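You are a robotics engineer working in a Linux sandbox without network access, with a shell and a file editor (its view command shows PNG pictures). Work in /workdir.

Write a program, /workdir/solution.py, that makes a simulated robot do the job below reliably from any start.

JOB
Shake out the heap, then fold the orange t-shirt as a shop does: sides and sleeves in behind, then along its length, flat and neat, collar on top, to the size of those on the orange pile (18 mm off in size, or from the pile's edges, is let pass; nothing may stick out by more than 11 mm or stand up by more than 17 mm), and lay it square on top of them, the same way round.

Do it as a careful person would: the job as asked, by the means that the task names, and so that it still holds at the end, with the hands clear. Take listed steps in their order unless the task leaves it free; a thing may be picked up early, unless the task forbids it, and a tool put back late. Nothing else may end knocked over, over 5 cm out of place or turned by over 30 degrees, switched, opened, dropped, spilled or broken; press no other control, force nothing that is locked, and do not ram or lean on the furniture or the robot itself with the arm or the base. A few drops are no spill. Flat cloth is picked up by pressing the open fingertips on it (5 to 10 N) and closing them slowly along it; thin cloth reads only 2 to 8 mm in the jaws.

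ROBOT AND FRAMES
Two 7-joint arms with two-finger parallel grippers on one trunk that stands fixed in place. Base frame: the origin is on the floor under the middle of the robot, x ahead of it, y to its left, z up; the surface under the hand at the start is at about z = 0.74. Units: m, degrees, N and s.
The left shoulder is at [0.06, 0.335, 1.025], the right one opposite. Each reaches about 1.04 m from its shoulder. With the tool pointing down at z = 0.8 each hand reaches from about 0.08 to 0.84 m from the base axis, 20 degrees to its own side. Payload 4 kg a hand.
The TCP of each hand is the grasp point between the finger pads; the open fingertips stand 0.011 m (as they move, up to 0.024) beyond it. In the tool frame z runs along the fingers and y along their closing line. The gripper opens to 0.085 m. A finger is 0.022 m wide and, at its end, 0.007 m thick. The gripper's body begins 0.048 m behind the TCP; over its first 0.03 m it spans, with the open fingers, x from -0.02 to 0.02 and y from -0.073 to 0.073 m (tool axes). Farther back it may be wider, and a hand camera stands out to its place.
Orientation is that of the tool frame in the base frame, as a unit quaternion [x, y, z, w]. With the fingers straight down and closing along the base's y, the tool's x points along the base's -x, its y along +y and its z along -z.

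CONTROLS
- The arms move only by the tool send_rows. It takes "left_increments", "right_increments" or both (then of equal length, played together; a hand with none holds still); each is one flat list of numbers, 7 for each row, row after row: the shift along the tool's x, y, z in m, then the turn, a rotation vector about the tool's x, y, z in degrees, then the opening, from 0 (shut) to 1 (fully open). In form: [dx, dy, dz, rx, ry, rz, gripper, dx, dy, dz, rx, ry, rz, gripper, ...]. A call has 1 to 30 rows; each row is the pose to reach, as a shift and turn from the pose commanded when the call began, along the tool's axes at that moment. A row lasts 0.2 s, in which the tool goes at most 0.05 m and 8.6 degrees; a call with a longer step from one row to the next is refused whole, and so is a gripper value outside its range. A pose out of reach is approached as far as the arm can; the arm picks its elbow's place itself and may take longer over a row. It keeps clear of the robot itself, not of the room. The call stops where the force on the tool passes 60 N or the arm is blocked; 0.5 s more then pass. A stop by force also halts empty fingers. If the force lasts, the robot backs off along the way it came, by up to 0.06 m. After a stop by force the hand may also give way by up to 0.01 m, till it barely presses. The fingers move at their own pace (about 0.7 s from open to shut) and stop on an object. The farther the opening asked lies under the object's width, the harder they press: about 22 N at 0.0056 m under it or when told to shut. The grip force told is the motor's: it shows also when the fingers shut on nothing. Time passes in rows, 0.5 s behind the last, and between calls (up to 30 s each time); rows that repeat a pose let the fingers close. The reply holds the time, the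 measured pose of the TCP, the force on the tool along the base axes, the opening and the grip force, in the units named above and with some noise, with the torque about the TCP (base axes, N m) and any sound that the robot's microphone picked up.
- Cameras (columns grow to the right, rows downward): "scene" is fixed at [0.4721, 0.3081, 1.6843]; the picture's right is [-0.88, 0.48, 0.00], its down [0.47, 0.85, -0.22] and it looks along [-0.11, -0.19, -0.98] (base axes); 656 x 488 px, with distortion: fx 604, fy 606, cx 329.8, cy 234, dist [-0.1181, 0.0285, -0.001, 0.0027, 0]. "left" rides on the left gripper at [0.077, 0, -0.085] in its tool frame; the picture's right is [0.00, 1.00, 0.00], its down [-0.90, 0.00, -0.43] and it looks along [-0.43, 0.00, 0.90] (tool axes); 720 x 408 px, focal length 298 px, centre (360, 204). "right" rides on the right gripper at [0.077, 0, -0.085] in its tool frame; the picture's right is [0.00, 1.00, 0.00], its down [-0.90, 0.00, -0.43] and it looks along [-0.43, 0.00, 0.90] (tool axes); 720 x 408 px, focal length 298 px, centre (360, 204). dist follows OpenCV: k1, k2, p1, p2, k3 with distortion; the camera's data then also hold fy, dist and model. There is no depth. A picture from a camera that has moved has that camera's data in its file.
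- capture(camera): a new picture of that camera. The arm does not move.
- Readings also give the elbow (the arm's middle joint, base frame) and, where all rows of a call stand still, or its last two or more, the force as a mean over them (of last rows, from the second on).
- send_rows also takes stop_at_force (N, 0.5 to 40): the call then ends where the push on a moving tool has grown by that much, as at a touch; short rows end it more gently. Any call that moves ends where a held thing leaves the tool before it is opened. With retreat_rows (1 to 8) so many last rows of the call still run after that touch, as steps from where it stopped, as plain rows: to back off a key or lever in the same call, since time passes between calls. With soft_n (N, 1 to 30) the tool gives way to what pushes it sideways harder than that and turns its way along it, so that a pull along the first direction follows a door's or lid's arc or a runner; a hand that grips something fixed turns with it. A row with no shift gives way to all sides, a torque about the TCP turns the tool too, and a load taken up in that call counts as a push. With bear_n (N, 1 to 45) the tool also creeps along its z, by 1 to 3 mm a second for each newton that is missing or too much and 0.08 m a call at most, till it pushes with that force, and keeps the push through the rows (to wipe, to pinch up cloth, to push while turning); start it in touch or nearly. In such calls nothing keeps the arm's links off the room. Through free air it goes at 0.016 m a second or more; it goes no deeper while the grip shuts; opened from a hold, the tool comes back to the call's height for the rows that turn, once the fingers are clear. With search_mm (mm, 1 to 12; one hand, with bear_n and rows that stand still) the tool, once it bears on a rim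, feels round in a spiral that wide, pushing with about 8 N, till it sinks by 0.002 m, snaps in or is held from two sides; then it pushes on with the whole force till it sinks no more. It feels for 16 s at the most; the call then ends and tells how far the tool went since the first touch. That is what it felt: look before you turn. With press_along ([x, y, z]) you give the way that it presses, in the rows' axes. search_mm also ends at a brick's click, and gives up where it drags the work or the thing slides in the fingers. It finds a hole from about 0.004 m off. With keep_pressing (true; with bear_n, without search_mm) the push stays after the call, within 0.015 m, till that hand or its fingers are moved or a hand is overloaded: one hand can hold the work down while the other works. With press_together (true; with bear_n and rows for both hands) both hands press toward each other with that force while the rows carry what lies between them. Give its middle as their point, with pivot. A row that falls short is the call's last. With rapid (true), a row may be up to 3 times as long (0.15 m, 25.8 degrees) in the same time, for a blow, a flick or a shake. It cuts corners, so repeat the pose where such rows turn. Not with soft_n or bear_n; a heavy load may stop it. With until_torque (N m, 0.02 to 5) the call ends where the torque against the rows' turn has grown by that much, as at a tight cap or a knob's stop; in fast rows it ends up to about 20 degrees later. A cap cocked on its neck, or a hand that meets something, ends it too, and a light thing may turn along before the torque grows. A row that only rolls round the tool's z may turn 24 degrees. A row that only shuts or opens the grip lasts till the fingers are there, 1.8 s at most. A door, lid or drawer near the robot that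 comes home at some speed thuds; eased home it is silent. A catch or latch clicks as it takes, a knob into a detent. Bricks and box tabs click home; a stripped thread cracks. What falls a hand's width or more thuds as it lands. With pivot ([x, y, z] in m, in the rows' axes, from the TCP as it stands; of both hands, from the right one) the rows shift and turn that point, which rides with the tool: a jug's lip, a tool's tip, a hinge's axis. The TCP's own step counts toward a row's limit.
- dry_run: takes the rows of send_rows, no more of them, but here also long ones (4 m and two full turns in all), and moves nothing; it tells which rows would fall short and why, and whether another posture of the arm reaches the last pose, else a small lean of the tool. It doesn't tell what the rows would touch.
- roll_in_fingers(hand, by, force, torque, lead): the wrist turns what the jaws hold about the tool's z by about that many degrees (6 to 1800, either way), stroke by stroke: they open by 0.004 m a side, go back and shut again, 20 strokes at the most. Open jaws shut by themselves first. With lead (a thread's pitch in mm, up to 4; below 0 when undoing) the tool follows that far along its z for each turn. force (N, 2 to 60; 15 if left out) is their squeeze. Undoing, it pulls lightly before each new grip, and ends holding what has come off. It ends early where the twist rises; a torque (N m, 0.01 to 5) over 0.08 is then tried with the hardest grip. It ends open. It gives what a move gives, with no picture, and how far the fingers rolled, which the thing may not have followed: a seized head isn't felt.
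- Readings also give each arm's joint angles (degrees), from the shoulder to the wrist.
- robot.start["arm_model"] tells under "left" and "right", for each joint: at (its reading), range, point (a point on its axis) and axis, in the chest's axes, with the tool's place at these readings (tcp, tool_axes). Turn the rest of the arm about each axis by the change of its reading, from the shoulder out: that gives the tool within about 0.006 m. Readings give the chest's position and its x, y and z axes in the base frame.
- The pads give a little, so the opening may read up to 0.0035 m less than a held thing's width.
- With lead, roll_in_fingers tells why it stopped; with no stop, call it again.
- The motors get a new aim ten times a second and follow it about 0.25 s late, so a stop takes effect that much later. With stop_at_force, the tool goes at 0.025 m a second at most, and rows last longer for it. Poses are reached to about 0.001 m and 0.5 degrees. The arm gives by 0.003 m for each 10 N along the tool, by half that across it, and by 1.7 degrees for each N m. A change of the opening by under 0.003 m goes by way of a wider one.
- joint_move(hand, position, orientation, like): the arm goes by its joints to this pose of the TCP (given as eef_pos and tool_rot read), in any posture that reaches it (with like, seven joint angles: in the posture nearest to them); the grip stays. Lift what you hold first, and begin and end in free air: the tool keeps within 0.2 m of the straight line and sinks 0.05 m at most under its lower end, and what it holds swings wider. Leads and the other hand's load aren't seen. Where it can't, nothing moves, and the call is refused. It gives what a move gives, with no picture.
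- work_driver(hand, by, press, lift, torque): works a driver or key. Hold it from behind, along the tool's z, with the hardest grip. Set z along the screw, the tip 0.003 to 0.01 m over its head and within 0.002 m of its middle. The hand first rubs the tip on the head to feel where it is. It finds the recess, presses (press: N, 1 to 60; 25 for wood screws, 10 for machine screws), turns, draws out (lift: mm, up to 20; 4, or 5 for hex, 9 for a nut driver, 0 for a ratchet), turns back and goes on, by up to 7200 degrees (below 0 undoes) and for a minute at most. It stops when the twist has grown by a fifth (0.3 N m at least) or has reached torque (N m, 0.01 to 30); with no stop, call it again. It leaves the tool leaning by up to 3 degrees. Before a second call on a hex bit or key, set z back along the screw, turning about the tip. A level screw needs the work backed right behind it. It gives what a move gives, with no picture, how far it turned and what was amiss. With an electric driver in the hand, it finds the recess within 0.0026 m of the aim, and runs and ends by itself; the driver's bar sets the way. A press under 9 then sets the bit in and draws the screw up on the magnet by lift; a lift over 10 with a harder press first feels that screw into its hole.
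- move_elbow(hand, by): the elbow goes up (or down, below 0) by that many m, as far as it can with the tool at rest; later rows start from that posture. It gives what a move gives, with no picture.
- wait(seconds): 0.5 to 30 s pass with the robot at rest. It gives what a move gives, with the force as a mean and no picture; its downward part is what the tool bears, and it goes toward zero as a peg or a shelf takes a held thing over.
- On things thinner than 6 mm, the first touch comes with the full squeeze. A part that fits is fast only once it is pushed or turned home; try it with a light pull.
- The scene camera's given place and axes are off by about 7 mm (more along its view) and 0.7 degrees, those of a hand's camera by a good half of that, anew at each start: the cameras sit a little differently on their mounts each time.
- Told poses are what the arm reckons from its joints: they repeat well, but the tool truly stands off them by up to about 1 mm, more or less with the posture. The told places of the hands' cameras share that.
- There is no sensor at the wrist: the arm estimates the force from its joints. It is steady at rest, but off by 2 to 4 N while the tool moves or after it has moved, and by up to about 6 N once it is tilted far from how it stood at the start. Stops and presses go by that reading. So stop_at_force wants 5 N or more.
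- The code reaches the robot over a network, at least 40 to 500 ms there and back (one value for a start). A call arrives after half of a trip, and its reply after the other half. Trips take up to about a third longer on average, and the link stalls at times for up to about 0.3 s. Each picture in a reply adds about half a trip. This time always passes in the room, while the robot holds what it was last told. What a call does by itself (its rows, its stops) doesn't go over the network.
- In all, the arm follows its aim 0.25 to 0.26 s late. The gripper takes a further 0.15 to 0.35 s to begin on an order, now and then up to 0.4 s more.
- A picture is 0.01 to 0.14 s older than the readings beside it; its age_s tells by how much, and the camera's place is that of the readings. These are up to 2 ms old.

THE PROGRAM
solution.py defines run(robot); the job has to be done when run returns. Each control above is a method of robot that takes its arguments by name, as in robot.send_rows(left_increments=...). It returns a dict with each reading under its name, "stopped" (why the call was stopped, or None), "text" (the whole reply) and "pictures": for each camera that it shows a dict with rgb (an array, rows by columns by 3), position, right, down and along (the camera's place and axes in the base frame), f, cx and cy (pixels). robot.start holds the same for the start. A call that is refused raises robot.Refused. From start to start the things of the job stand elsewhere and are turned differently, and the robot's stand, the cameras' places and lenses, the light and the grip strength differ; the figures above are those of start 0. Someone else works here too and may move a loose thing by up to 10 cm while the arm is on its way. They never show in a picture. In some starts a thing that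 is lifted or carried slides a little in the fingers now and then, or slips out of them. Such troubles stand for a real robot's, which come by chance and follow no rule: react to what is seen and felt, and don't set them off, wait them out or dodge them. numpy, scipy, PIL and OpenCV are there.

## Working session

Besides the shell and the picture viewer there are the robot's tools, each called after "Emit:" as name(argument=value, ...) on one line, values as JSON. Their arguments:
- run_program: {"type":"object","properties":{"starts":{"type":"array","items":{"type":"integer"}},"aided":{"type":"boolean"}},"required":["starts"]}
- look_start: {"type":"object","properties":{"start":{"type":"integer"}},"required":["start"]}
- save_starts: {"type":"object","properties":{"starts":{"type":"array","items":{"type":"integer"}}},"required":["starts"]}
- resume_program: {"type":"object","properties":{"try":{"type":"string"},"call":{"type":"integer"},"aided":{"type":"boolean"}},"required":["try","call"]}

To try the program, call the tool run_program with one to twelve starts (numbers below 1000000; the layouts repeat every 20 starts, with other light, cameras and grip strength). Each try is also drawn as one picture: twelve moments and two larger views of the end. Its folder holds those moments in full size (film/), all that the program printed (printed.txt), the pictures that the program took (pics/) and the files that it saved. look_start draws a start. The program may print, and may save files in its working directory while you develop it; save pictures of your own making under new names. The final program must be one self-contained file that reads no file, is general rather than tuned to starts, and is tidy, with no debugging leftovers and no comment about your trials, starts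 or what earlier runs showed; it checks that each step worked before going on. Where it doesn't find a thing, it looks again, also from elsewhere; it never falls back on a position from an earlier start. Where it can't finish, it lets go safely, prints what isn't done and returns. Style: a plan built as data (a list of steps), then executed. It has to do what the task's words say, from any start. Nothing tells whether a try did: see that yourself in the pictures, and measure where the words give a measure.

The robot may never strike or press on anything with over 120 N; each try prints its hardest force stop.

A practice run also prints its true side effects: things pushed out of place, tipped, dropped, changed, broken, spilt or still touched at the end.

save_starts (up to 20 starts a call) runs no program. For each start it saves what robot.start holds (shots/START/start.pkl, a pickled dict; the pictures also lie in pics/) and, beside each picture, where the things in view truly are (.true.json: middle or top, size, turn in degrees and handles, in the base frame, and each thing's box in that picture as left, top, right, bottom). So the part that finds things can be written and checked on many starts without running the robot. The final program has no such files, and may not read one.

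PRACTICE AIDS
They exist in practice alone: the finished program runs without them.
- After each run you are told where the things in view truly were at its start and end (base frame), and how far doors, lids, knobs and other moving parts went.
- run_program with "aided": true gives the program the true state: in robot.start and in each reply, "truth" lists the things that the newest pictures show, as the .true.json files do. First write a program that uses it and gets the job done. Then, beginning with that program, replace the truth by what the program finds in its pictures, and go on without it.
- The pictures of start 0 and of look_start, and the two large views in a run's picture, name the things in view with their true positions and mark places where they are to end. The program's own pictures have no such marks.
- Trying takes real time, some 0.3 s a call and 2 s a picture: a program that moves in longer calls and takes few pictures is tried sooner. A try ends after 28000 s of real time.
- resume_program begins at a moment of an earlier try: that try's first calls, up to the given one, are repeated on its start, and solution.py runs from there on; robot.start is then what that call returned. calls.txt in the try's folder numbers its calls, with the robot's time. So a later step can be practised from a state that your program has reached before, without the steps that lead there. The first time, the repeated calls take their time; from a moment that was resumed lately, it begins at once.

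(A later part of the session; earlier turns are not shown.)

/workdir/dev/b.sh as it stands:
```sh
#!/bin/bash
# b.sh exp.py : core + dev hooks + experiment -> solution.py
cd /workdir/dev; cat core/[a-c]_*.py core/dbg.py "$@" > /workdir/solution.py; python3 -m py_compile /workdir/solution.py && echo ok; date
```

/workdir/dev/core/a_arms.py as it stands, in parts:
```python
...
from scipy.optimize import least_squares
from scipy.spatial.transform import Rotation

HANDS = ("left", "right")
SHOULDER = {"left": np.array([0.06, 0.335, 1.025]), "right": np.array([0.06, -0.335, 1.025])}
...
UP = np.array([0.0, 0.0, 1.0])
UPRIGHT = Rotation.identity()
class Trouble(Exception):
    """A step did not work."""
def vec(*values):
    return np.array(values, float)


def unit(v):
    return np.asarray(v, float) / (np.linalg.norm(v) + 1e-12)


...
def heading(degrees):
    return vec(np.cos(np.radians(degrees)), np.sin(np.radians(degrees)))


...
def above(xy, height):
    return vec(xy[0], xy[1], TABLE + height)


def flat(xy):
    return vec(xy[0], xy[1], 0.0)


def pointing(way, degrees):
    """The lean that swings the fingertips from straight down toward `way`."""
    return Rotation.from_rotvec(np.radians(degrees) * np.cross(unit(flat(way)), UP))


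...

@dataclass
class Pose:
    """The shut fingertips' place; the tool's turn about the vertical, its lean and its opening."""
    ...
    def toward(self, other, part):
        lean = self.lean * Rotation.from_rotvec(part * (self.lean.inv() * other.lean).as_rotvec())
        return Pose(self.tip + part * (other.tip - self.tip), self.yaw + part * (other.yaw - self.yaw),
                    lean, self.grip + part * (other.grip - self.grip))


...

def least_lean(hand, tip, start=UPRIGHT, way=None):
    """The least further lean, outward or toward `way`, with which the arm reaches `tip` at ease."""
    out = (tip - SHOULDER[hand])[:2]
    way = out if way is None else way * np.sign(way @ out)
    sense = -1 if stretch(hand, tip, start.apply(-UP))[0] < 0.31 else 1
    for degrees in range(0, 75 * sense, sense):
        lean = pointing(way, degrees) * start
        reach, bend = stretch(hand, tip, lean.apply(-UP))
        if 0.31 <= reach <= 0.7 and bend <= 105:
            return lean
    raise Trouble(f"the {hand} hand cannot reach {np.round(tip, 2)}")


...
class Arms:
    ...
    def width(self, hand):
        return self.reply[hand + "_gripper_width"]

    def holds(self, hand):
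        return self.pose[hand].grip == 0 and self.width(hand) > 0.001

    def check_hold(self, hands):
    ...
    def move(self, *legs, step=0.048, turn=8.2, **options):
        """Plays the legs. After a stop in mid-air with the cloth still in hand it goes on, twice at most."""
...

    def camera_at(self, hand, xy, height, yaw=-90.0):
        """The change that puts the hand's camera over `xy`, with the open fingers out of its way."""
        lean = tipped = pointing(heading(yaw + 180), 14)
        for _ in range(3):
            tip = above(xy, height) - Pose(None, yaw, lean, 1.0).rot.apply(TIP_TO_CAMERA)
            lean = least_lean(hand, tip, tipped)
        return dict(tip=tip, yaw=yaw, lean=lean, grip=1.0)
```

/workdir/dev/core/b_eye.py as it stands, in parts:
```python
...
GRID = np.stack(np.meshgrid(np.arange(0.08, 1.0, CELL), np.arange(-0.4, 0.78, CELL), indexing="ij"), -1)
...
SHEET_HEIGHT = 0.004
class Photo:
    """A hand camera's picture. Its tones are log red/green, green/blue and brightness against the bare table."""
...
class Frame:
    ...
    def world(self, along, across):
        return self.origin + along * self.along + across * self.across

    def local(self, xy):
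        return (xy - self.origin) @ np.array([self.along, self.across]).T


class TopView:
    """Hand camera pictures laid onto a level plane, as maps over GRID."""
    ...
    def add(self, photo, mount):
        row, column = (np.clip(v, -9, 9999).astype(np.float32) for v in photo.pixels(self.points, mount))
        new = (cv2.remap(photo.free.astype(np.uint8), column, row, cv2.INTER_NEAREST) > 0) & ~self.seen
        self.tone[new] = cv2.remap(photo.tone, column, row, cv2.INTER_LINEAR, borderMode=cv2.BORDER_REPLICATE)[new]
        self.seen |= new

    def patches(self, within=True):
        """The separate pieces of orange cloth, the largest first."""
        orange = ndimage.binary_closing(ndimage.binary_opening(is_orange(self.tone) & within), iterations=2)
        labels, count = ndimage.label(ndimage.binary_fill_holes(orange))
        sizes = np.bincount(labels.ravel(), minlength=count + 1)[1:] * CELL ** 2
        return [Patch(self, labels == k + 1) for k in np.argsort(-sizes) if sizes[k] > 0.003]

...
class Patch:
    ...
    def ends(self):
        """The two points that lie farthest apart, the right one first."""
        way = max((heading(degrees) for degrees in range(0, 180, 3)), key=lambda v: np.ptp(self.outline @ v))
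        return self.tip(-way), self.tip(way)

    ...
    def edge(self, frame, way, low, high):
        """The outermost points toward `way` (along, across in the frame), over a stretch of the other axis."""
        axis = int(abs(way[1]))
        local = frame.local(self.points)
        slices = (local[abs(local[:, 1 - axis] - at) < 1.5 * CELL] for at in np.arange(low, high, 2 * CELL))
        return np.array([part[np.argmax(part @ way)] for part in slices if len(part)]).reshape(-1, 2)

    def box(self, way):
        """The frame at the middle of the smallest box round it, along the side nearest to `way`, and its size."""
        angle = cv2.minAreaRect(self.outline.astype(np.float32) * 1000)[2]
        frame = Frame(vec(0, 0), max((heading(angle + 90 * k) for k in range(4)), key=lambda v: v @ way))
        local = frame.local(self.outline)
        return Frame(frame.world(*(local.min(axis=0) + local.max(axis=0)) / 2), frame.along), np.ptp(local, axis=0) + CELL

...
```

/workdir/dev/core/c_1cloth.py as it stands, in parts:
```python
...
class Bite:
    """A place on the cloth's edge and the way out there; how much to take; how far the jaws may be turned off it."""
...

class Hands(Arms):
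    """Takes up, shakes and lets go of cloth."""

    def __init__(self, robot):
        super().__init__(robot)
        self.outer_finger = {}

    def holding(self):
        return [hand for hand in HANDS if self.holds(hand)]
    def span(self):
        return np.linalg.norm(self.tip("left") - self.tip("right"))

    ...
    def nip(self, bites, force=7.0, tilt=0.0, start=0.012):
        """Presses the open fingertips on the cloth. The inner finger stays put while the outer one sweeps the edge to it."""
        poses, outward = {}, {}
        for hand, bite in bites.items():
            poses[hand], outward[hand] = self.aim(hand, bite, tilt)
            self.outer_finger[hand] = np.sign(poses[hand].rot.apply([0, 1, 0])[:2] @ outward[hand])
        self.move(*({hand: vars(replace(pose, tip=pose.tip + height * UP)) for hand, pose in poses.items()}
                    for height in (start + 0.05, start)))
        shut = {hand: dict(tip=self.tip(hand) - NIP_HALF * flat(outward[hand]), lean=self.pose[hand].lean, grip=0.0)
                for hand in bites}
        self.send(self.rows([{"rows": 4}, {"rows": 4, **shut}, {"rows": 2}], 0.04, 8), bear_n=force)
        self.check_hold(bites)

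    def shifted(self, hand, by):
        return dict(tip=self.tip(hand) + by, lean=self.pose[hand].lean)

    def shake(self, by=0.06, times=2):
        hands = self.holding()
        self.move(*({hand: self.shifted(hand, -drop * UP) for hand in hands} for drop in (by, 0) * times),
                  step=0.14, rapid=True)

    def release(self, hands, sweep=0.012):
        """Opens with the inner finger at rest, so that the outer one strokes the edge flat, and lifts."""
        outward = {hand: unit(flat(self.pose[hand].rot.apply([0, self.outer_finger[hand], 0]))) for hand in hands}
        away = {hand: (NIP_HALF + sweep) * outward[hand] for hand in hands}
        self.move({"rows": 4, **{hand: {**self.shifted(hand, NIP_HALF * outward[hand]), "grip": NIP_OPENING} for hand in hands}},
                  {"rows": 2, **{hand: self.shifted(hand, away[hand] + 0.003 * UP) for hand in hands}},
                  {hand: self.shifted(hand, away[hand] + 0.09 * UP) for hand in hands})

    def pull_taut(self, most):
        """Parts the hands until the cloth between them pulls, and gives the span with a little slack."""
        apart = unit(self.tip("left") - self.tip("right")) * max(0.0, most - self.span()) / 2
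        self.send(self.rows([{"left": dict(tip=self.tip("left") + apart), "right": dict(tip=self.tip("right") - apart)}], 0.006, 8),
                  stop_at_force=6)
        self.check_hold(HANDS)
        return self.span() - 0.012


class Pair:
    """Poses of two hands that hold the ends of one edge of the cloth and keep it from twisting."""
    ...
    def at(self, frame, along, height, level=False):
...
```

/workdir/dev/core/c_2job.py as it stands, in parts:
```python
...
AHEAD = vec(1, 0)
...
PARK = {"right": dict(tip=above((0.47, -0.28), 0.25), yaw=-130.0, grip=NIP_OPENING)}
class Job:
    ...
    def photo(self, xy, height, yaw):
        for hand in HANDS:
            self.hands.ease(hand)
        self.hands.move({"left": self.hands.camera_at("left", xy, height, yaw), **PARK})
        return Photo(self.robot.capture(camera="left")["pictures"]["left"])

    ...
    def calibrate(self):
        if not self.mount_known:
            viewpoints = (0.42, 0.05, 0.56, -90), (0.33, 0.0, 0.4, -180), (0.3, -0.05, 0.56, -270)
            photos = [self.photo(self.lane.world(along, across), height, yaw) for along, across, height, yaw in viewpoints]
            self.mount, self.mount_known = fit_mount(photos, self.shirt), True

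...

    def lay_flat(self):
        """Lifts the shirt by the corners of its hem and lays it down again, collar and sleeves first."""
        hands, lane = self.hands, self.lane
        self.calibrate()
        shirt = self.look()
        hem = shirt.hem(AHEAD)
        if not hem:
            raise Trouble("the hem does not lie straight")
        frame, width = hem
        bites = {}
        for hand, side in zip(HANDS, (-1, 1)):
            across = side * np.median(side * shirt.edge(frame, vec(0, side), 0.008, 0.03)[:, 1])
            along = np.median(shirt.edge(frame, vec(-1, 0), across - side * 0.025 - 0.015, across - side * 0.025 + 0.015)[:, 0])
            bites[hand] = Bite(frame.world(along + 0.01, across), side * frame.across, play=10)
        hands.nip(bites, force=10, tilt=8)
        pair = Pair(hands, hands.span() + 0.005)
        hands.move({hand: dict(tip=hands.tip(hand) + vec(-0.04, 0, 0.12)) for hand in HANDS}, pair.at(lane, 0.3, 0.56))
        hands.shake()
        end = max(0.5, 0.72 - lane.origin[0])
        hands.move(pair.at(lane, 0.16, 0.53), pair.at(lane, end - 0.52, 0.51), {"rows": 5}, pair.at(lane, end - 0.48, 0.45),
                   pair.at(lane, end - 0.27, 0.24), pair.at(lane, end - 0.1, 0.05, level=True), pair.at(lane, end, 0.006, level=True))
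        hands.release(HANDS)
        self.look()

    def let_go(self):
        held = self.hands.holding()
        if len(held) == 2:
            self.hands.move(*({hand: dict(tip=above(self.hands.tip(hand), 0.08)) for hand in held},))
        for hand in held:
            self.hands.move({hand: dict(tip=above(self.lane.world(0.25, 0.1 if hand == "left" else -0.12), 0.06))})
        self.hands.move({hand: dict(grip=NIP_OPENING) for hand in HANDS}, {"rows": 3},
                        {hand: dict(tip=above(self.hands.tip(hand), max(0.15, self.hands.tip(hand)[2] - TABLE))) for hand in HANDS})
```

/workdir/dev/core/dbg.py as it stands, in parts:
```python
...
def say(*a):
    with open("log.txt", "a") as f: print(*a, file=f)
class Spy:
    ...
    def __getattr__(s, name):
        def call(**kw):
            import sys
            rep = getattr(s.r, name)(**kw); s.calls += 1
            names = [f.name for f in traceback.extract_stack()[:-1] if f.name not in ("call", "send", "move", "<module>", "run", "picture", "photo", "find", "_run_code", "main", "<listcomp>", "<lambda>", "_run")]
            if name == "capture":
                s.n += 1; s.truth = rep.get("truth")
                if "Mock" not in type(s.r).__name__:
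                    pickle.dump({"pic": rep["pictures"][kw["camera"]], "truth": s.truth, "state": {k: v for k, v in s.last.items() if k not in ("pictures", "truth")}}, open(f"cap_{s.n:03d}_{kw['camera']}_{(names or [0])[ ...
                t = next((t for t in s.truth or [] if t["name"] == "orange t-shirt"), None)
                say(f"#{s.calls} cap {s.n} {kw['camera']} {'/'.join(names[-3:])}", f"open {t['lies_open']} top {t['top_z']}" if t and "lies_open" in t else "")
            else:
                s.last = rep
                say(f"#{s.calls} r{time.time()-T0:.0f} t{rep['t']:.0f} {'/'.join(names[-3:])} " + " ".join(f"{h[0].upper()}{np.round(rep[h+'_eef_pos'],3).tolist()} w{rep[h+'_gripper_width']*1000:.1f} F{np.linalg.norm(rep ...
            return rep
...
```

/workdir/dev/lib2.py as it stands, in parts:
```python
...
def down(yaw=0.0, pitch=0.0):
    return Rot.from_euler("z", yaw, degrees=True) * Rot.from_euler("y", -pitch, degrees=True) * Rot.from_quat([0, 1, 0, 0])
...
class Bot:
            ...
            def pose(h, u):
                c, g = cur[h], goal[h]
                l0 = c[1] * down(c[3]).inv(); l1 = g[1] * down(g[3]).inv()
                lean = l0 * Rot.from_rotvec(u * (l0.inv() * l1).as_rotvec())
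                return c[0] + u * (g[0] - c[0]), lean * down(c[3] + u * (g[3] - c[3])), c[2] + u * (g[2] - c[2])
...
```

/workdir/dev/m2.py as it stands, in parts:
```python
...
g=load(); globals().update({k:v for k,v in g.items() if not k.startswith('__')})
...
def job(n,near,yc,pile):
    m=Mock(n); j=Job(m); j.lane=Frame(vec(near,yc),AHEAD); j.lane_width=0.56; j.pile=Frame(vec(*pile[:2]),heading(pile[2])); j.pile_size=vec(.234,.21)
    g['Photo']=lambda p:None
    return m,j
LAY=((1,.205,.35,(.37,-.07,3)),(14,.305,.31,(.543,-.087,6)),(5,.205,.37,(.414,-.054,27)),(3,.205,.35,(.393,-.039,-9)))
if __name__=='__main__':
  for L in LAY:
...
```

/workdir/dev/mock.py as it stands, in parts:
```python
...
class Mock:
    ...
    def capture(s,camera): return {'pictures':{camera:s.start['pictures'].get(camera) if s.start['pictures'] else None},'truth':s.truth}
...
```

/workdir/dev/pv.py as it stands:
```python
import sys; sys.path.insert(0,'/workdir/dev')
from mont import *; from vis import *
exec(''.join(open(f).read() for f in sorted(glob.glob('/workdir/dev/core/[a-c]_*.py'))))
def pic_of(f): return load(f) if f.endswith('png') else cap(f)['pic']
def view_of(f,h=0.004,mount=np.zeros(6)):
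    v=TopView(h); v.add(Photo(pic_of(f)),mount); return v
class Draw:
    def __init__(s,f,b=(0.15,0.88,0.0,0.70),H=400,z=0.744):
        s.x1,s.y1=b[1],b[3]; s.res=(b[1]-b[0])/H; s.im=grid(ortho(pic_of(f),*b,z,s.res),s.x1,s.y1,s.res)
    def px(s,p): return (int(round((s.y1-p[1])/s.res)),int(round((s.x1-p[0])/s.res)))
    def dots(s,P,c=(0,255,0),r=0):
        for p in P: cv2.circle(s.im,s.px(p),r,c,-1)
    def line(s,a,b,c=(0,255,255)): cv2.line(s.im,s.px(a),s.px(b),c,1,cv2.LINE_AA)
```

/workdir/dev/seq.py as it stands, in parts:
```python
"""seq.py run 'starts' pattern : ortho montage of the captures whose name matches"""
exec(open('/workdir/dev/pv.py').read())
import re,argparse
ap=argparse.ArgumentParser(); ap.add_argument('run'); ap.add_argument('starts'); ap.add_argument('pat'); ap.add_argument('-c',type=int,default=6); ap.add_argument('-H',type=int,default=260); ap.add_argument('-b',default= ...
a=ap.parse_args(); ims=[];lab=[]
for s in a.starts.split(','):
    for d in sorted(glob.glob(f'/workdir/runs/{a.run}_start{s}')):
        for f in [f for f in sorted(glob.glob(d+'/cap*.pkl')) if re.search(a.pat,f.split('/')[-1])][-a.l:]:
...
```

View /workdir/tmp/a.jpg

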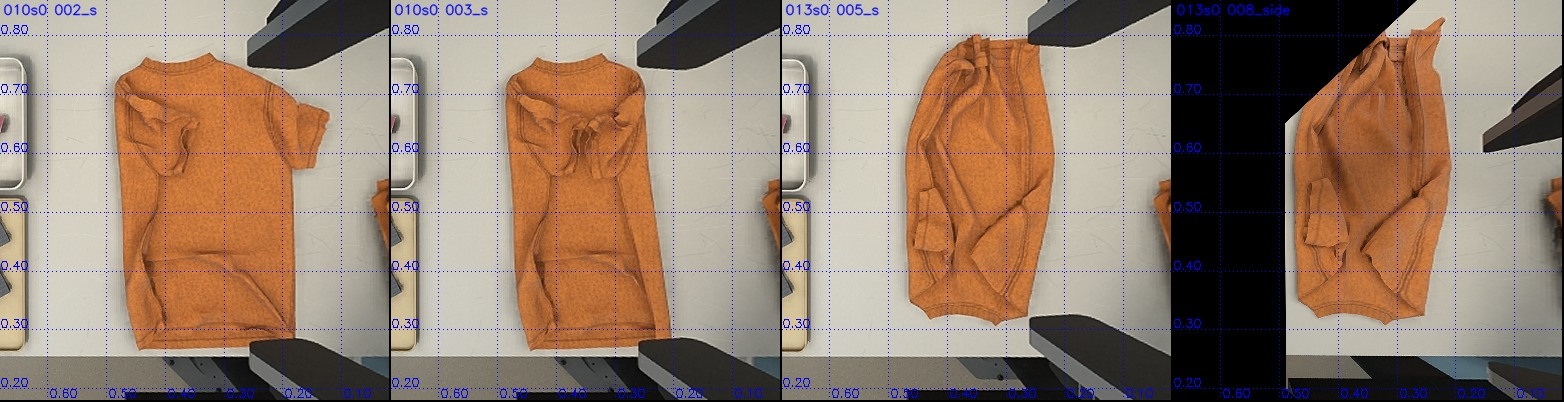

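```bash
cd /workdir/dev; python3 - <<'E'
s=open('core/a_arms.py').read()
s=s.replace('self.width(hand) > 0.001\n','self.width(hand) > 0.0007\n')
s=s.replace('def least_lean(hand, tip, start=UPRIGHT, way=None):','def least_lean(hand, tip, start=UPRIGHT, way=None, farthest=0.7):').replace('0.31 <= reach <= 0.7 ','0.31 <= reach <= farthest ')
open('core/a_arms.py','w').write(s)
s=open('core/c_1cloth.py').read()
s=s.replace('''    def pull_taut(''','''    def arc(self, ends, rise, tilt=0.0, rows=10):
        """Carries the held edge over to `ends` as a page is turned. The fingers come to point back by `tilt`."""
        legs = []
        for part in np.arange(1, rows + 1) / rows:
            leg = {}
            for hand, end in ends.items():
                way = end - self.tip(hand)
                tip = self.tip(hand) + way * (part / 2 + (1 - np.cos(np.pi * part)) / 4) + rise * np.sin(np.pi * part) * UP
                leg[hand] = dict(tip=tip, lean=least_lean(hand, tip, pointing(-way, tilt * part)))
            legs.append(leg)
        self.move(*legs)

    def slide_off(self, ways, tilt=40.0):
        """Lets go of an edge that has been folded over: tips the fingers back, opens and strokes the edge down."""
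        leans = {hand: least_lean(hand, self.tip(hand), pointing(-way, tilt)) for hand, way in ways.items()}

        def leg(on, up, **more):
            return {hand: dict(tip=self.tip(hand) + on * flat(way) + up * UP, lean=leans[hand], **more) for hand, way in ways.items()}

        self.move(leg(0, 0.003), leg(0, 0.005, grip=0.25), {"rows": 3}, {"rows": 4, **leg(0.045, 0.002)}, leg(0.06, 0.09))

    def pull_taut(''')
open('core/c_1cloth.py','w').write(s)
s=open('core/c_2job.py').read()
a=s.index('    def lay_flat'); b=s.index('    def let_go')
s=s[:a]+'''    def corner_bites(self, frame, **how):
        """Bites across the two side edges, at the end where the frame has its origin."""
        bites = {}
        for side in 1, -1:
            across = np.median(self.shirt.edge(frame, vec(0, side), 0.008, 0.03)[:, 1])
            inside = across - side * 0.02
            along = np.median(self.shirt.edge(frame, vec(-1, 0), inside - 0.015, inside + 0.015)[:, 0])
            bites["left" if side * frame.across[1] > 0 else "right"] = Bite(frame.world(along + 0.012, across), side * frame.across, **how)
        return bites

    def lay_flat(self):
        """Lifts the shirt by the corners of its hem and lays it down again, collar and sleeves first.

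        The sleeves droop to the side that was underneath, so the shirt first touches down on its other side.
        """
        hands, lane = self.hands, self.lane
        self.calibrate()
        hem = self.look().hem(AHEAD)
        if not hem:
            raise Trouble("the hem does not lie straight")
        hands.nip(self.corner_bites(hem[0], play=10), force=10, tilt=8)
        pair = Pair(hands, hands.span() + 0.005)
        hands.move({hand: dict(tip=hands.tip(hand) + vec(-0.02, 0, 0.12)) for hand in HANDS}, pair.at(lane, 0.38, 0.54))
        hands.shake()
        end = max(0.5, 0.72 - lane.origin[0])
        hands.move(pair.at(lane, 0.38, 0.48), pair.at(lane, 0.1, 0.2), {"rows": 4}, pair.at(lane, 0.14, 0.4), pair.at(lane, 0.14, 0.53))
        hands.move(pair.at(lane, end - 0.52, 0.51), {"rows": 5}, pair.at(lane, end - 0.48, 0.45), pair.at(lane, end - 0.27, 0.24),
                   pair.at(lane, end - 0.1, 0.05, level=True), pair.at(lane, end, 0.006, level=True))
        hands.release(HANDS)
        self.look()

    # ---- folding

    def body(self, side_edges):
        """The frame from the middle of the hem toward the collar. `side_edges` gives each side's distance from it."""
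        frame = self.shirt.box(-AHEAD)[0]
        for _ in range(2):
            middle = np.vstack([self.shirt.edge(frame, vec(0, side), 0.03, 0.26) - vec(0, side * distance)
                                for side, distance in side_edges.items()]) if _ else None
        return frame

    def fold_side(self, side):
        pass

'''+s[b:]
a=s.index('    def body('); b=s.index('    def let_go')
s=s[:a]+'''    def spine(self, sides, half_width=0.0):
        """The frame from the hem toward the collar: midway between two side edges, or `half_width` inside one."""
        shirt = self.shirt
        frame = Frame(vec(shirt.tip(AHEAD)[0], shirt.points[:, 1].mean()), -AHEAD)
        for _ in range(3):
            lines = [fit_line(shirt.edge(frame, vec(0, side), 0.05, 0.25)) - vec(0, side * half_width) for side in sides]
            slope, offset = np.mean(lines, axis=0)
            frame = Frame(frame.world(0, offset), unit(frame.along + slope * frame.across))
            frame.origin = frame.world(np.median(shirt.edge(frame, vec(-1, 0), -0.08, 0.08)[:, 0]), 0)
        return frame

    def width_at_hem(self, frame):
        """Seen by the right hand's camera, while the left hand holds on."""
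        self.hands.move({"right": self.hands.camera_at("right", frame.world(0.2, 0.13), 0.42, -100, tipped=0)})
        view = TopView(SHEET_HEIGHT)
        view.add(Photo(self.robot.capture(camera="right")["pictures"]["right"]), np.zeros(6))
        near_hem = np.all(abs(frame.local(GRID) - vec(0.08, 0)) < vec(0.14, 0.22), axis=-1)
        for patch in view.patches(near_hem)[:1]:
            edges = [patch.edge(frame, vec(0, side), 0.03, 0.08) for side in (1, -1)]
            if len(edges[0]):
                return np.median(edges[0][:, 1] - edges[1][:, 1])
        raise Trouble("the hem is not in sight")

    def fold_side(self, side, frame):
        """Turns one side over by its sleeve, and draws the sleeve on until the fold is straight down to the hem."""
        hands, shirt, half = self.hands, self.shirt, self.pile_size[1] / 2
        along, across = np.median(shirt.edge(frame, vec(0, side), 0.325, 0.345), axis=0)
        wanted = half + abs(np.median(shirt.edge(frame, vec(0, -side), 0.03, 0.08)[:, 1]))
        hands.nip({"left": Bite(frame.world(along, across), side * frame.across, depth=0.026, play=10)})
        along, across = frame.local(hands.tip("left")[:2])
        lever = abs(across) - half
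        hands.arc({"left": above(frame.world(along, side * (half + 0.003 - lever)), 0.014)}, 0.75 * lever + 0.005)
        for _ in range(3):
            excess = self.width_at_hem(frame) - wanted
            say("excess", round(excess, 4), "lever", round(lever, 3))
            if excess < 0.002:
                break
            shift = flat(frame.along) * min(excess * 2 * lever / (along - 0.05), 0.02)
            hands.move({"left": hands.shifted("left", shift + 0.01 * UP), "rows": 3}, {"left": hands.shifted("left", shift), "rows": 2})
        hands.move(PARK)
        hands.slide_off({"left": -side * frame.across})

    def fold_sides(self):
        self.fold_side(1, self.spine((1, -1)))
        self.look()
        self.fold_side(-1, self.spine((1,), self.pile_size[1] / 2))
        self.look()

'''+s[b:]
open('core/c_2job.py','w').write(s)
s=open('core/a_arms.py').read()
s=s.replace('height, yaw=-90.0):','height, yaw=-90.0, tipped=14):').replace('lean = tipped = pointing(heading(yaw + 180), 14)','lean = start = pointing(heading(yaw + 180), tipped)').replace('least_lean(hand, tip, tipped)','least_lean(hand, tip, start)')
open('core/a_arms.py','w').write(s)
s=open('core/b_eye.py').read()
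s=s.replace('''@dataclass
class Frame''','''def fit_line(points):
    """Slope and offset of the line that most of the points follow."""
    if len(points) < 8:
        raise Trouble("an edge of the shirt is not where it should be")
    return np.array(theilslopes(points[:, 1], points[:, 0], method="joint")[:2])


@dataclass
class Frame''')
open('core/b_eye.py','w').write(s)
s=open('core/a_arms.py').read().replace('import Rotation\n','import Rotation\nfrom scipy.stats import theilslopes\n'); open('core/a_arms.py','w').write(s)
s=open('core/dbg.py').read().replace('"_run_code",','"_run_code", "_run_module_as_main",')
s+='''def state(j): say("STATE", dict(lane=j.lane.origin.round(4).tolist(), lw=round(float(j.lane_width), 3), pile=j.pile.origin.round(4).tolist(), pa=j.pile.along.round(4).tolist(), ps=j.pile_size.round(4).tolist(), mount=j.mount.round(5).tolist()))
def restore(robot, d):
    j = Job(robot); j.lane = Frame(vec(*d["lane"]), AHEAD); j.lane_width = d["lw"]; j.pile = Frame(vec(*d["pile"]), vec(*d["pa"])); j.pile_size = vec(*d["ps"]); j.mount = vec(*d["mount"]); j.mount_known = True
    return j
S15 = dict(lane=[0.218, 0.336], lw=0.56, pile=[0.3996, -0.0767], pa=[0.9864, 0.1644], ps=[0.2331, 0.2111], mount=[-0.0045, 0.002, 0.0024, -0.001, -0.0016, -0.0042])
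'''
open('core/dbg.py','w').write(s)
E
cat > x3.py <<'E'
def main(robot):
    j = restore(robot, S15); j.lay_flat(); j.fold_sides()
E
sh b.sh x3.py; cat > m3.py <<'E'
exec(open('/workdir/dev/m2.py').read().split("if __name__")[0])
g['say']=lambda *a:None
def shirt_poly(f,l=1,r=1):
    P=[(0,.172),(.29,.181),(.289,.216),(.38,.249),(.42,.184),(.468,.1),(.495,.054)]; F=[(0,.105),(.465,.105),(.495,.054)]
    return patch([f.world(a,c) for a,c in (P if l else F)]+[f.world(a,-c) for a,c in (P if r else F)[::-1]])
if __name__=='__main__':
  for L in LAY:
    print('--',L); m,j=job(*L); W=j.lane.world; j.mount_known=True
    def look(): j.photo(W(.3,.06),.56,-90); j.shirt=patch([W(.39,.17),W(.40,-.17),W(.1,-.17),W(.1,.17)]); return j.shirt
    j.look=look; j.lay_flat(); f=Frame(W(max(.51,.73-L[1]),0),heading(182))
    def wah(frame): j.hands.move({"right": j.hands.camera_at("right", frame.world(0.2, 0.13), 0.42, -100, tipped=0)}); return 0.29
    j.width_at_hem=wah; j.shirt=shirt_poly(f); print(j.spine((1,-1)),f)
    j.fold_side(1,j.spine((1,-1))); look(); j.shirt=shirt_poly(f,0); print(j.spine((1,),.105)); j.fold_side(-1,j.spine((1,),.105)); look()
E
python3 m3.py
```

```text
ok
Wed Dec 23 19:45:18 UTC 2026
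-- (1, 0.205, 0.35, (0.37, -0.07, 3))
call 6 ['lay_flat:677'] {'left j2': (22, -3.864)}
call 7 ['lay_flat:678'] {'left j2': (12, -3.103)}
Frame(origin=array([0.73015128, 0.35018127]), along=array([-0.99921628, -0.03958321])) Frame(origin=array([0.73, 0.35]), along=array([-0.99939083, -0.0348995 ]))
Frame(origin=array([0.73035448, 0.35078358]), along=array([-0.99926117, -0.03843312]))
-- (14, 0.305, 0.31, (0.543, -0.087, 6))
call 7 ['lay_flat:678'] {'left j2': (10, -1.604)}
Frame(origin=array([0.81515139, 0.31021578]), along=array([-0.99920076, -0.03997292])) Frame(origin=array([0.815, 0.31 ]), along=array([-0.99939083, -0.0348995 ]))
Frame(origin=array([0.81438502, 0.31091276]), along=array([-0.99922182, -0.03944297]))
-- (5, 0.205, 0.37, (0.414, -0.054, 27))
ease left [-114.  -14.  -71.  105.  -14.   80. -134.]
call 6 ['lay_flat:677'] {'left j2': (22, -2.364)}
call 7 ['lay_flat:678'] {'left j2': (12, -1.367)}
Frame(origin=array([0.73015128, 0.37018127]), along=array([-0.99921628, -0.03958321])) Frame(origin=array([0.73, 0.37]), along=array([-0.99939083, -0.0348995 ]))
ease left [-77.  49. -51. 110.   2.  56.  27.]
Frame(origin=array([0.73035448, 0.37078358]), along=array([-0.99926117, -0.03843312]))
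-- (3, 0.205, 0.35, (0.393, -0.039, -9))
call 6 ['lay_flat:677'] {'left j2': (22, -4.04)}
call 7 ['lay_flat:678'] {'left j2': (12, -3.322)}
Frame(origin=array([0.73015128, 0.35018127]), along=array([-0.99921628, -0.03958321])) Frame(origin=array([0.73, 0.35]), along=array([-0.99939083, -0.0348995 ]))
Frame(origin=array([0.73035448, 0.35078358]), along=array([-0.99926117, -0.03843312]))
```

Emit:
resume_program(try="017_start15", call=46, aided=true)

```text
start 15: the program ran to its end; ended at 188 s after 34 calls; force stops 0; side effects: none; picture: runs/018_start15/film.png
truly, at the start (base frame, m): orange t-shirt middle [0.436, 0.308, 0.776], its own corners (two of the hem, then the upper outer ends) [[0.509, 0.304, 0.743], [0.424, 0.287, 0.76], [0.42, 0.409, 0.741], [0.49, 0.231, 0.741]], the middle of its top edge [0.343, 0.356, 0.742], 17% lying open; folded orange t-shirt middle [0.394, -0.072, 0.771], turned -79.0 degrees; folded orange t-shirt middle [0.405, -0.059, 0.75], turned -82.0 degrees; pink wiping cloth middle [0.575, 0.759, 0.766], its own corners [[0.61, 0.67, 0.754], [0.599, 0.741, 0.745], [0.541, 0.881, 0.786], [0.613, 0.7, 0.777]], 24% lying open
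truly, at the end (base frame, m): orange t-shirt middle [0.472, 0.349, 0.747], its own corners (two of the hem, then the upper outer ends) [[0.701, 0.505, 0.742], [0.694, 0.165, 0.747], [0.34, 0.281, 0.763], [0.393, 0.56, 0.748]], the middle of its top edge [0.256, 0.329, 0.743], 71% lying open; shirt tub middle [0.612, -0.364, 0.775], turned 1.0 degrees; folded orange t-shirt middle [0.394, -0.072, 0.771], turned -79.0 degrees; folded orange t-shirt middle [0.405, -0.059, 0.75], turned -82.0 degrees
```

```bash
cd /workdir/dev; tail -n +7 ../runs/018_start15/log.txt | cut -c1-150; python3 seq.py 018 15 'cap_0(0[3-9]|1)' -c 5 -H 330
```

```text
#7 r290 t118 lay_flat L[0.593, 0.471, 1.294] w2.7 F3 R[0.589, 0.186, 1.29] w4.2 F2 
#8 r296 t121 lay_flat/shake L[0.593, 0.472, 1.293] w2.7 F4 R[0.589, 0.186, 1.29] w4.2 F1 
#9 r311 t126 lay_flat L[0.358, 0.472, 1.288] w2.7 F1 R[0.355, 0.188, 1.285] w4.2 F2 
#10 r329 t132 lay_flat L[0.72, 0.472, 0.766] w2.7 F11 R[0.712, 0.199, 0.767] w4.2 F5 
#11 r336 t134 lay_flat/release L[0.722, 0.503, 0.849] w38.8 F2 R[0.71, 0.167, 0.854] w38.8 F1 
#12 r338 t138 lay_flat/look L[0.525, 0.341, 1.194] w85.1 F2 R[0.473, -0.282, 1.009] w38.8 F2 
#13 cap 3 left lay_flat/look open 0.94 top 0.763
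#14 r339 t139 lay_flat/look L[0.538, 0.176, 1.198] w85.1 F1 R[0.473, -0.281, 1.008] w38.8 F1 
#15 cap 4 left lay_flat/look open 0.94 top 0.763
#16 r343 t143 fold_sides/fold_side/nip L[0.394, 0.126, 0.771] w38.0 F2 
#17 r353 t146 fold_sides/fold_side/nip L[0.395, 0.144, 0.768] w3.0 F7 
#18 r363 t148 fold_sides/fold_side/arc L[0.392, 0.299, 0.774] w3.0 F3 
#19 r372 t151 fold_sides/fold_side/width_at_hem R[0.528, 0.133, 1.061] w84.7 F2 
#20 cap 5 right fold_sides/fold_side/width_at_hem open 0.78 top 0.784
excess -0.1458 lever 0.078
#21 r384 t153 fold_sides/fold_side R[0.473, -0.282, 1.009] w38.8 F2 
#22 r398 t157 fold_sides/fold_side/slide_off L[0.392, 0.372, 0.859] w21.3 F2 
#23 r401 t163 fold_sides/look/ease L[0.5, 0.45, 1.113] w21.3 F1 
#24 r403 t164 fold_sides/look L[0.521, 0.342, 1.199] w85.1 F1 R[0.473, -0.282, 1.008] w38.8 F1 
#25 cap 6 left fold_sides/look open 0.76 top 0.778
#26 r405 t169 fold_sides/fold_side/nip L[0.458, 0.497, 0.774] w38.4 F2 
#27 r413 t171 fold_sides/fold_side/nip L[0.453, 0.48, 0.766] w2.3 F9 
#28 r422 t174 fold_sides/fold_side/arc L[0.448, 0.47, 0.772] w2.3 F1 
#29 r430 t176 fold_sides/fold_side/width_at_hem R[0.488, 0.139, 1.064] w84.7 F1 
#30 cap 7 right fold_sides/fold_side/width_at_hem open 0.74 top 0.778
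excess -0.1001 lever 0.006
#31 r441 t180 fold_sides/fold_side R[0.473, -0.28, 1.008] w38.4 F4 
#32 r453 t183 fold_sides/fold_side/slide_off L[0.423, 0.4, 0.858] w21.3 F3 
#33 r456 t188 fold_sides/look L[0.522, 0.343, 1.195] w85.1 F2 R[0.473, -0.281, 1.008] w38.4 F1 
#34 cap 8 left fold_sides/look open 0.71 top 0.778
```

View /workdir/tmp/a.jpg

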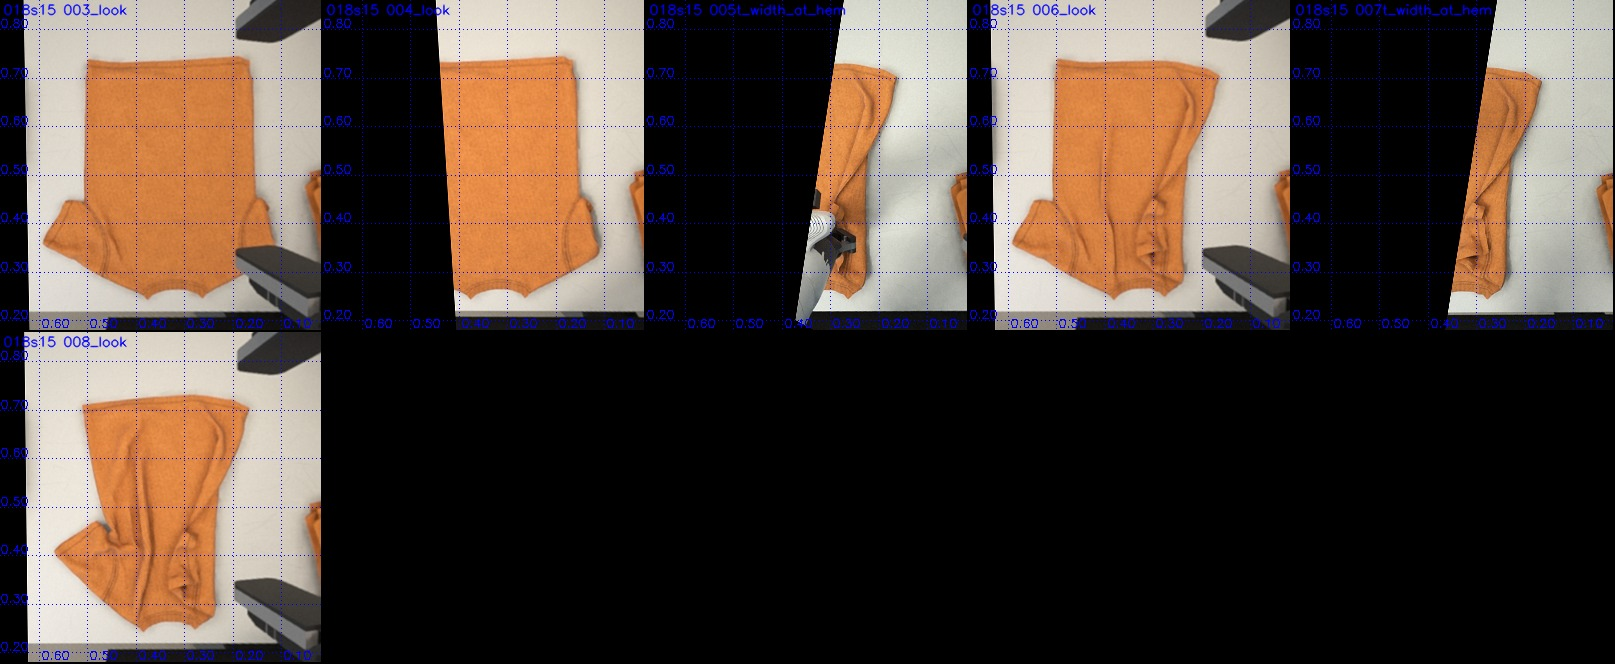

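```bash
cd /workdir/dev; python3 - <<'E'
s=open('core/c_2job.py').read()
a=s.index('    def width_at_hem('); b=s.index('    def let_go')
s=s[:a]+'''    def fold_side(self, side, frame):
        """Turns one side over, the left hand at the hem's corner and the right hand at the sleeve."""
        hands, shirt, half = self.hands, self.shirt, self.pile_size[1] / 2
        outward = side * frame.across
        sleeve = np.median(shirt.edge(frame, vec(0, side), 0.335, 0.36), axis=0)
        hands.nip({"left": self.corner_bite(frame, side, depth=0.022, play=10),
                   "right": Bite(frame.world(*sleeve), outward, depth=0.03 if side > 0 else 0.036, play=15 if side > 0 else 80)}, force=8, tilt=5)
        ends, rises = {}, {}
        for hand in HANDS:
            along, across = frame.local(hands.tip(hand)[:2])
            lever = abs(across) - half
            ends[hand], rises[hand] = above(frame.world(along, side * (half + 0.003 - lever)), 0.012), 0.8 * lever
        hands.arc(ends, rises)
        hands.slide_off({hand: -outward for hand in HANDS}, {"left": 40, "right": 0})

    def fold_sides(self):
        self.fold_side(1, self.spine((1, -1)))
        self.look()
        self.fold_side(-1, self.spine((1,), self.pile_size[1] / 2))
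        self.look()

'''+s[b:]
a=s.index('    def corner_bites('); b=s.index('    def lay_flat')
s=s[:a]+'''    def corner_bite(self, frame, side, **how):
        """A bite across a side edge, at the end where the frame has its origin."""
        across = np.median(self.shirt.edge(frame, vec(0, side), 0.008, 0.03)[:, 1])
        inside = across - side * 0.02
        along = np.median(self.shirt.edge(frame, vec(-1, 0), inside - 0.015, inside + 0.015)[:, 0])
        return Bite(frame.world(along + 0.012, across), side * frame.across, **how)

'''+s[b:]
s=s.replace('hands.nip(self.corner_bites(hem[0], play=10), force=10, tilt=8)','hands.nip({hand: self.corner_bite(hem[0], side, play=10) for hand, side in zip(HANDS, (-1, 1))}, force=10, tilt=8)')
open('core/c_2job.py','w').write(s)
s=open('core/c_1cloth.py').read()
a=s.index('    def arc('); b=s.index('    def pull_taut')
s=s[:a]+'''    def arc(self, ends, rises, rows=10):
        """Carries the held edge over to `ends` as a page is turned."""
        legs = []
        for part in np.arange(1, rows + 1) / rows:
            on, up = part / 2 + (1 - np.cos(np.pi * part)) / 4, np.sin(np.pi * part) * UP
            legs.append({hand: dict(tip=self.tip(hand) + on * (end - self.tip(hand)) + rises[hand] * up) for hand, end in ends.items()})
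        self.move(*legs)

    def slide_off(self, ways, tilts, stroke=0.045):
        """Lets go of an edge that has been folded over: tips the fingers back, opens and strokes the edge down."""
        def leg(on, up, **more):
            tips = {hand: self.tip(hand) + on * flat(way) + up * UP for hand, way in ways.items()}
            return {hand: dict(tip=tip, lean=least_lean(hand, tip, pointing(-ways[hand], tilts[hand])), **more) for hand, tip in tips.items()}

        self.move(leg(0, 0.002), leg(0, 0.004, grip=0.25), {"rows": 3}, {"rows": 4, **leg(stroke, 0.002)}, leg(stroke + 0.01, 0.09))

'''+s[b:]
open('core/c_1cloth.py','w').write(s)
s=open('m3.py').read()
s=s.replace('''j.look=look; j.lay_flat(); f''','''j.look=look; look(); f''').replace('W(max(.51,.73-L[1]),0)','W(max(.51,.73-L[1]),-.025)').replace('print(j.spine((1,-1)),f)','').replace('print(j.spine((1,),.105)); ','')
open('m3.py','w').write(s)
E
cat > x3.py <<'E'
def main(robot):
    j = restore(robot, S15); j.look()
    arc = j.hands.arc
    def arc2(*a, **k): arc(*a, **k); robot.capture(camera="scene")
    j.hands.arc = arc2
    j.fold_sides()
E
sh b.sh x3.py; python3 m3.py; sed -n 1,3p ../runs/018_start15/calls.txt; grep -n " 13[0-9]\.\| 14[0-4]\." ../runs/018_start15/calls.txt
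```

```text
ok
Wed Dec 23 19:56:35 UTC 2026
-- (1, 0.205, 0.35, (0.37, -0.07, 3))
call 4 ['arc:478', 'fold_side:700'] {'arms': (7, np.float64(-0.024), 'upper', 'fore')}
call 5 ['slide_off:486', 'fold_side:701'] {'arms': (0, np.float64(0.015), 'upper', 'fore')}
call 7 ['nip:449', 'fold_side:693'] {'arms': (17, np.float64(-0.02), 'upper', 'wrist')}
call 8 ['nip:453', 'fold_side:693'] {'arms': (0, np.float64(0.008), 'upper', 'fore')}
call 9 ['arc:478', 'fold_side:700'] {'arms': (4, np.float64(0.019), 'upper', 'wrist')}
call 10 ['slide_off:486', 'fold_side:701'] {'arms': (13, np.float64(-0.083), 'upper', 'fore')}
call 11 ['photo:537'] {'arms': (0, np.float64(-0.059), 'upper', 'fore')}
-- (14, 0.305, 0.31, (0.543, -0.087, 6))
call 4 ['arc:478', 'fold_side:700'] {'arms': (7, np.float64(-0.024), 'fore', 'fore')}
call 5 ['slide_off:486', 'fold_side:701'] {'arms': (0, np.float64(0.03), 'upper', 'fore')}
call 7 ['nip:449', 'fold_side:693'] {'arms': (17, np.float64(-0.014), 'upper', 'fore')}
call 8 ['nip:453', 'fold_side:693'] {'arms': (3, np.float64(0.019), 'upper', 'fore')}
call 10 ['slide_off:486', 'fold_side:701'] {'arms': (14, np.float64(-0.084), 'upper', 'fore')}
call 11 ['photo:537'] {'arms': (0, np.float64(-0.075), 'fore', 'fore')}
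-- (5, 0.205, 0.37, (0.414, -0.054, 27))
ease left [-114.  -14.  -71.  105.  -14.   80. -134.]
call 4 ['arc:478', 'fold_side:700'] {'arms': (6, np.float64(-0.023), 'upper', 'fore')}
call 5 ['slide_off:486', 'fold_side:701'] {'arms': (0, np.float64(0.019), 'upper', 'fore')}
call 7 ['nip:449', 'fold_side:693'] {'arms': (18, np.float64(-0.008), 'upper', 'fore')}
call 8 ['nip:453', 'fold_side:693'] {'arms': (3, np.float64(0.02), 'upper', 'fore')}
call 9 ['arc:478', 'fold_side:700'] {'arms': (5, np.float64(0.027), 'upper', 'wrist')}
call 10 ['slide_off:486', 'fold_side:701'] {'arms': (13, np.float64(-0.085), 'upper', 'fore')}
call 11 ['photo:537'] {'arms': (0, np.float64(-0.054), 'upper', 'fore')}
-- (3, 0.205, 0.35, (0.393, -0.039, -9))
call 4 ['arc:478', 'fold_side:700'] {'arms': (6, np.float64(-0.031), 'upper', 'fore')}
call 5 ['slide_off:486', 'fold_side:701'] {'arms': (0, np.float64(0.011), 'upper', 'fore')}
call 7 ['nip:449', 'fold_side:693'] {'arms': (17, np.float64(-0.022), 'upper', 'wrist')}
call 8 ['nip:453', 'fold_side:693'] {'arms': (0, np.float64(0.007), 'upper', 'fore')}
call 9 ['arc:478', 'fold_side:700'] {'arms': (4, np.float64(0.013), 'upper', 'wrist')}
call 10 ['slide_off:486', 'fold_side:701'] {'arms': (13, np.float64(-0.081), 'upper', 'fore')}
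call 11 ['photo:537'] {'arms': (0, np.float64(-0.062), 'upper', 'fore')}
1 3.8 s send_rows
2 3.9 s capture
3 7.0 s send_rows
56:56 132.0 s send_rows
57:57 134.4 s send_rows
58:58 137.7 s send_rows
59:59 137.8 s capture
60:60 139.3 s send_rows
61:61 139.4 s capture
62:62 142.9 s send_rows
```

```bash
cd /workdir/dev; python3 - <<'E'
s=open('core/c_2job.py').read()
a=s.index('    def fold_side('); b=s.index('    def fold_sides')
s=s[:a]+'''    def fold_side(self, side, frame):
        """Turns one side over by its sleeve and the corner of its hem. Side 1 is the robot's right."""
        hands, shirt, half = self.hands, self.shirt, self.pile_size[1] / 2
        outward = side * frame.across
        sleeve = frame.world(*np.median(shirt.edge(frame, vec(0, side), 0.335, 0.36), axis=0))
        if side > 0:
            bites = {"left": Bite(sleeve, outward), "right": self.corner_bite(frame, side, depth=0.024, play=15)}
        else:
            bites = {"left": self.corner_bite(frame, side, depth=0.024), "right": Bite(sleeve, outward, depth=0.036, play=85)}
        hands.nip(bites, force=8, tilt=5)
        ends = {}
        for hand in HANDS:
            along, across = frame.local(hands.tip(hand)[:2])
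            ends[hand] = above(frame.world(along, side * (2 * half + 0.003) - across), 0.012)
        hands.turn_over(ends, {"left": pointing(outward, 40), "right": UPRIGHT if side > 0 else hands.pose["right"].lean})

'''+s[b:]
open('core/c_2job.py','w').write(s)
s=open('core/c_1cloth.py').read()
a=s.index('    def arc('); b=s.index('    def pull_taut')
s=s[:a]+'''    def turn_over(self, ends, leans, rows=10, stroke=0.045):
        """Carries the held edge over to `ends` as a page is turned, opens, and strokes the edge down."""
        starts = {hand: self.pose[hand] for hand in ends}

        def leg(part, on=0.0, up=0.0, **more):
            changes = {}
            for hand, start in starts.items():
                way = ends[hand] - start.tip
                tip = (start.tip + way * (part / 2 + (1 - np.cos(np.pi * part)) / 4) + on * unit(flat(way))
                       + (up + 0.4 * np.linalg.norm(way) * np.sin(np.pi * part)) * UP)
                lean = start.toward(replace(start, lean=leans[hand]), part).lean
                changes[hand] = dict(tip=tip, lean=least_lean(hand, tip, lean), **more)
            return changes

        self.move(*(leg(k / rows) for k in range(1, rows + 1)))
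        self.move(leg(1, 0, 0.003, grip=0.25), {"rows": 3}, {"rows": 4, **leg(1, stroke, 0.001)}, leg(1, stroke + 0.01, 0.04))
        self.move({hand: vars(stand_off(self.pose[hand])) for hand in ends})

'''+s[b:]
s=s.replace('''class Hands(''','''def stand_off(pose):
    """A pose over this one, drawn back if the hand leans: there the other arm is passed low."""
    return replace(pose, tip=pose.tip + 0.06 * UP - 0.12 * flat(pose.lean.apply(-UP)))


class Hands(''')
s=s.replace('''        self.move(*({hand: vars(replace(pose, tip=pose.tip + height * UP)) for hand, pose in poses.items()}
                    for height in (start + 0.05, start)))
''','''        poses = {hand: replace(pose, tip=pose.tip + start * UP) for hand, pose in poses.items()}
        self.move({hand: vars(stand_off(pose)) for hand, pose in poses.items()},
                  *({hand: vars(replace(pose, tip=pose.tip + up * UP)) for hand, pose in poses.items()} for up in (0.04, 0)))
''')
open('core/c_1cloth.py','w').write(s)
E
cat > x3.py <<'E'
def main(robot):
    j = restore(robot, S15); j.look()
    j.fold_sides()
E
sh b.sh x3.py; python3 m3.py
```

```text
ok
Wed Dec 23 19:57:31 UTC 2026
-- (1, 0.205, 0.35, (0.37, -0.07, 3))
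call 2 ['nip:455', 'fold_side:705'] {'arms': (12, np.float64(-0.077), 'fore', 'fore')}
call 3 ['nip:459', 'fold_side:705'] {'arms': (4, np.float64(-0.07), 'fore', 'fore')}
call 4 ['turn_over:492', 'fold_side:710'] {'arms': (0, np.float64(-0.033), 'wrist', 'fore')}
call 8 ['nip:455', 'fold_side:705'] {'arms': (18, np.float64(-0.004), 'upper', 'fore')}
call 9 ['nip:459', 'fold_side:705'] {'arms': (3, np.float64(0.017), 'upper', 'fore')}
call 10 ['turn_over:492', 'fold_side:710'] {'arms': (1, np.float64(0.019), 'upper', 'fore')}
call 12 ['turn_over:494', 'fold_side:710'] {'left j4': (2, 13.347)}
-- (14, 0.305, 0.31, (0.543, -0.087, 6))
call 2 ['nip:455', 'fold_side:705'] {'arms': (10, np.float64(-0.076), 'wrist', 'fore')}
call 3 ['nip:459', 'fold_side:705'] {'arms': (7, np.float64(-0.071), 'wrist', 'fore')}
call 4 ['turn_over:492', 'fold_side:710'] {'arms': (0, np.float64(-0.065), 'wrist', 'fore')}
call 8 ['nip:455', 'fold_side:705'] {'arms': (17, np.float64(-0.005), 'upper', 'fore')}
call 9 ['nip:459', 'fold_side:705'] {'arms': (0, np.float64(0.019), 'upper', 'fore')}
call 10 ['turn_over:492', 'fold_side:710'] {'arms': (2, np.float64(0.014), 'upper', 'fore')}
-- (5, 0.205, 0.37, (0.414, -0.054, 27))
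ease left [-114.  -14.  -71.  105.  -14.   80. -134.]
call 2 ['nip:455', 'fold_side:705'] {'arms': (14, np.float64(-0.079), 'fore', 'fore')}
call 3 ['nip:459', 'fold_side:705'] {'arms': (0, np.float64(-0.079), 'fore', 'fore')}
call 4 ['turn_over:492', 'fold_side:710'] {'arms': (0, np.float64(-0.034), 'wrist', 'fore')}
ease left [-79.  52. -52. 100.   5.  65.  28.]
call 8 ['nip:455', 'fold_side:705'] {'arms': (17, np.float64(-0.003), 'upper', 'fore')}
call 9 ['nip:459', 'fold_side:705'] {'arms': (3, np.float64(0.021), 'upper', 'fore')}
call 10 ['turn_over:492', 'fold_side:710'] {'arms': (2, np.float64(0.012), 'upper', 'fore')}
-- (3, 0.205, 0.35, (0.393, -0.039, -9))
call 2 ['nip:455', 'fold_side:705'] {'arms': (11, np.float64(-0.078), 'fore', 'fore')}
call 3 ['nip:459', 'fold_side:705'] {'arms': (5, np.float64(-0.066), 'fore', 'fore')}
call 4 ['turn_over:492', 'fold_side:710'] {'arms': (0, np.float64(-0.031), 'wrist', 'fore')}
call 8 ['nip:455', 'fold_side:705'] {'arms': (18, np.float64(-0.005), 'upper', 'fore')}
call 9 ['nip:459', 'fold_side:705'] {'arms': (3, np.float64(0.017), 'upper', 'fore')}
call 10 ['turn_over:492', 'fold_side:710'] {'arms': (1, np.float64(0.017), 'upper', 'fore')}
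call 12 ['turn_over:494', 'fold_side:710'] {'left j4': (2, 13.464)}
```

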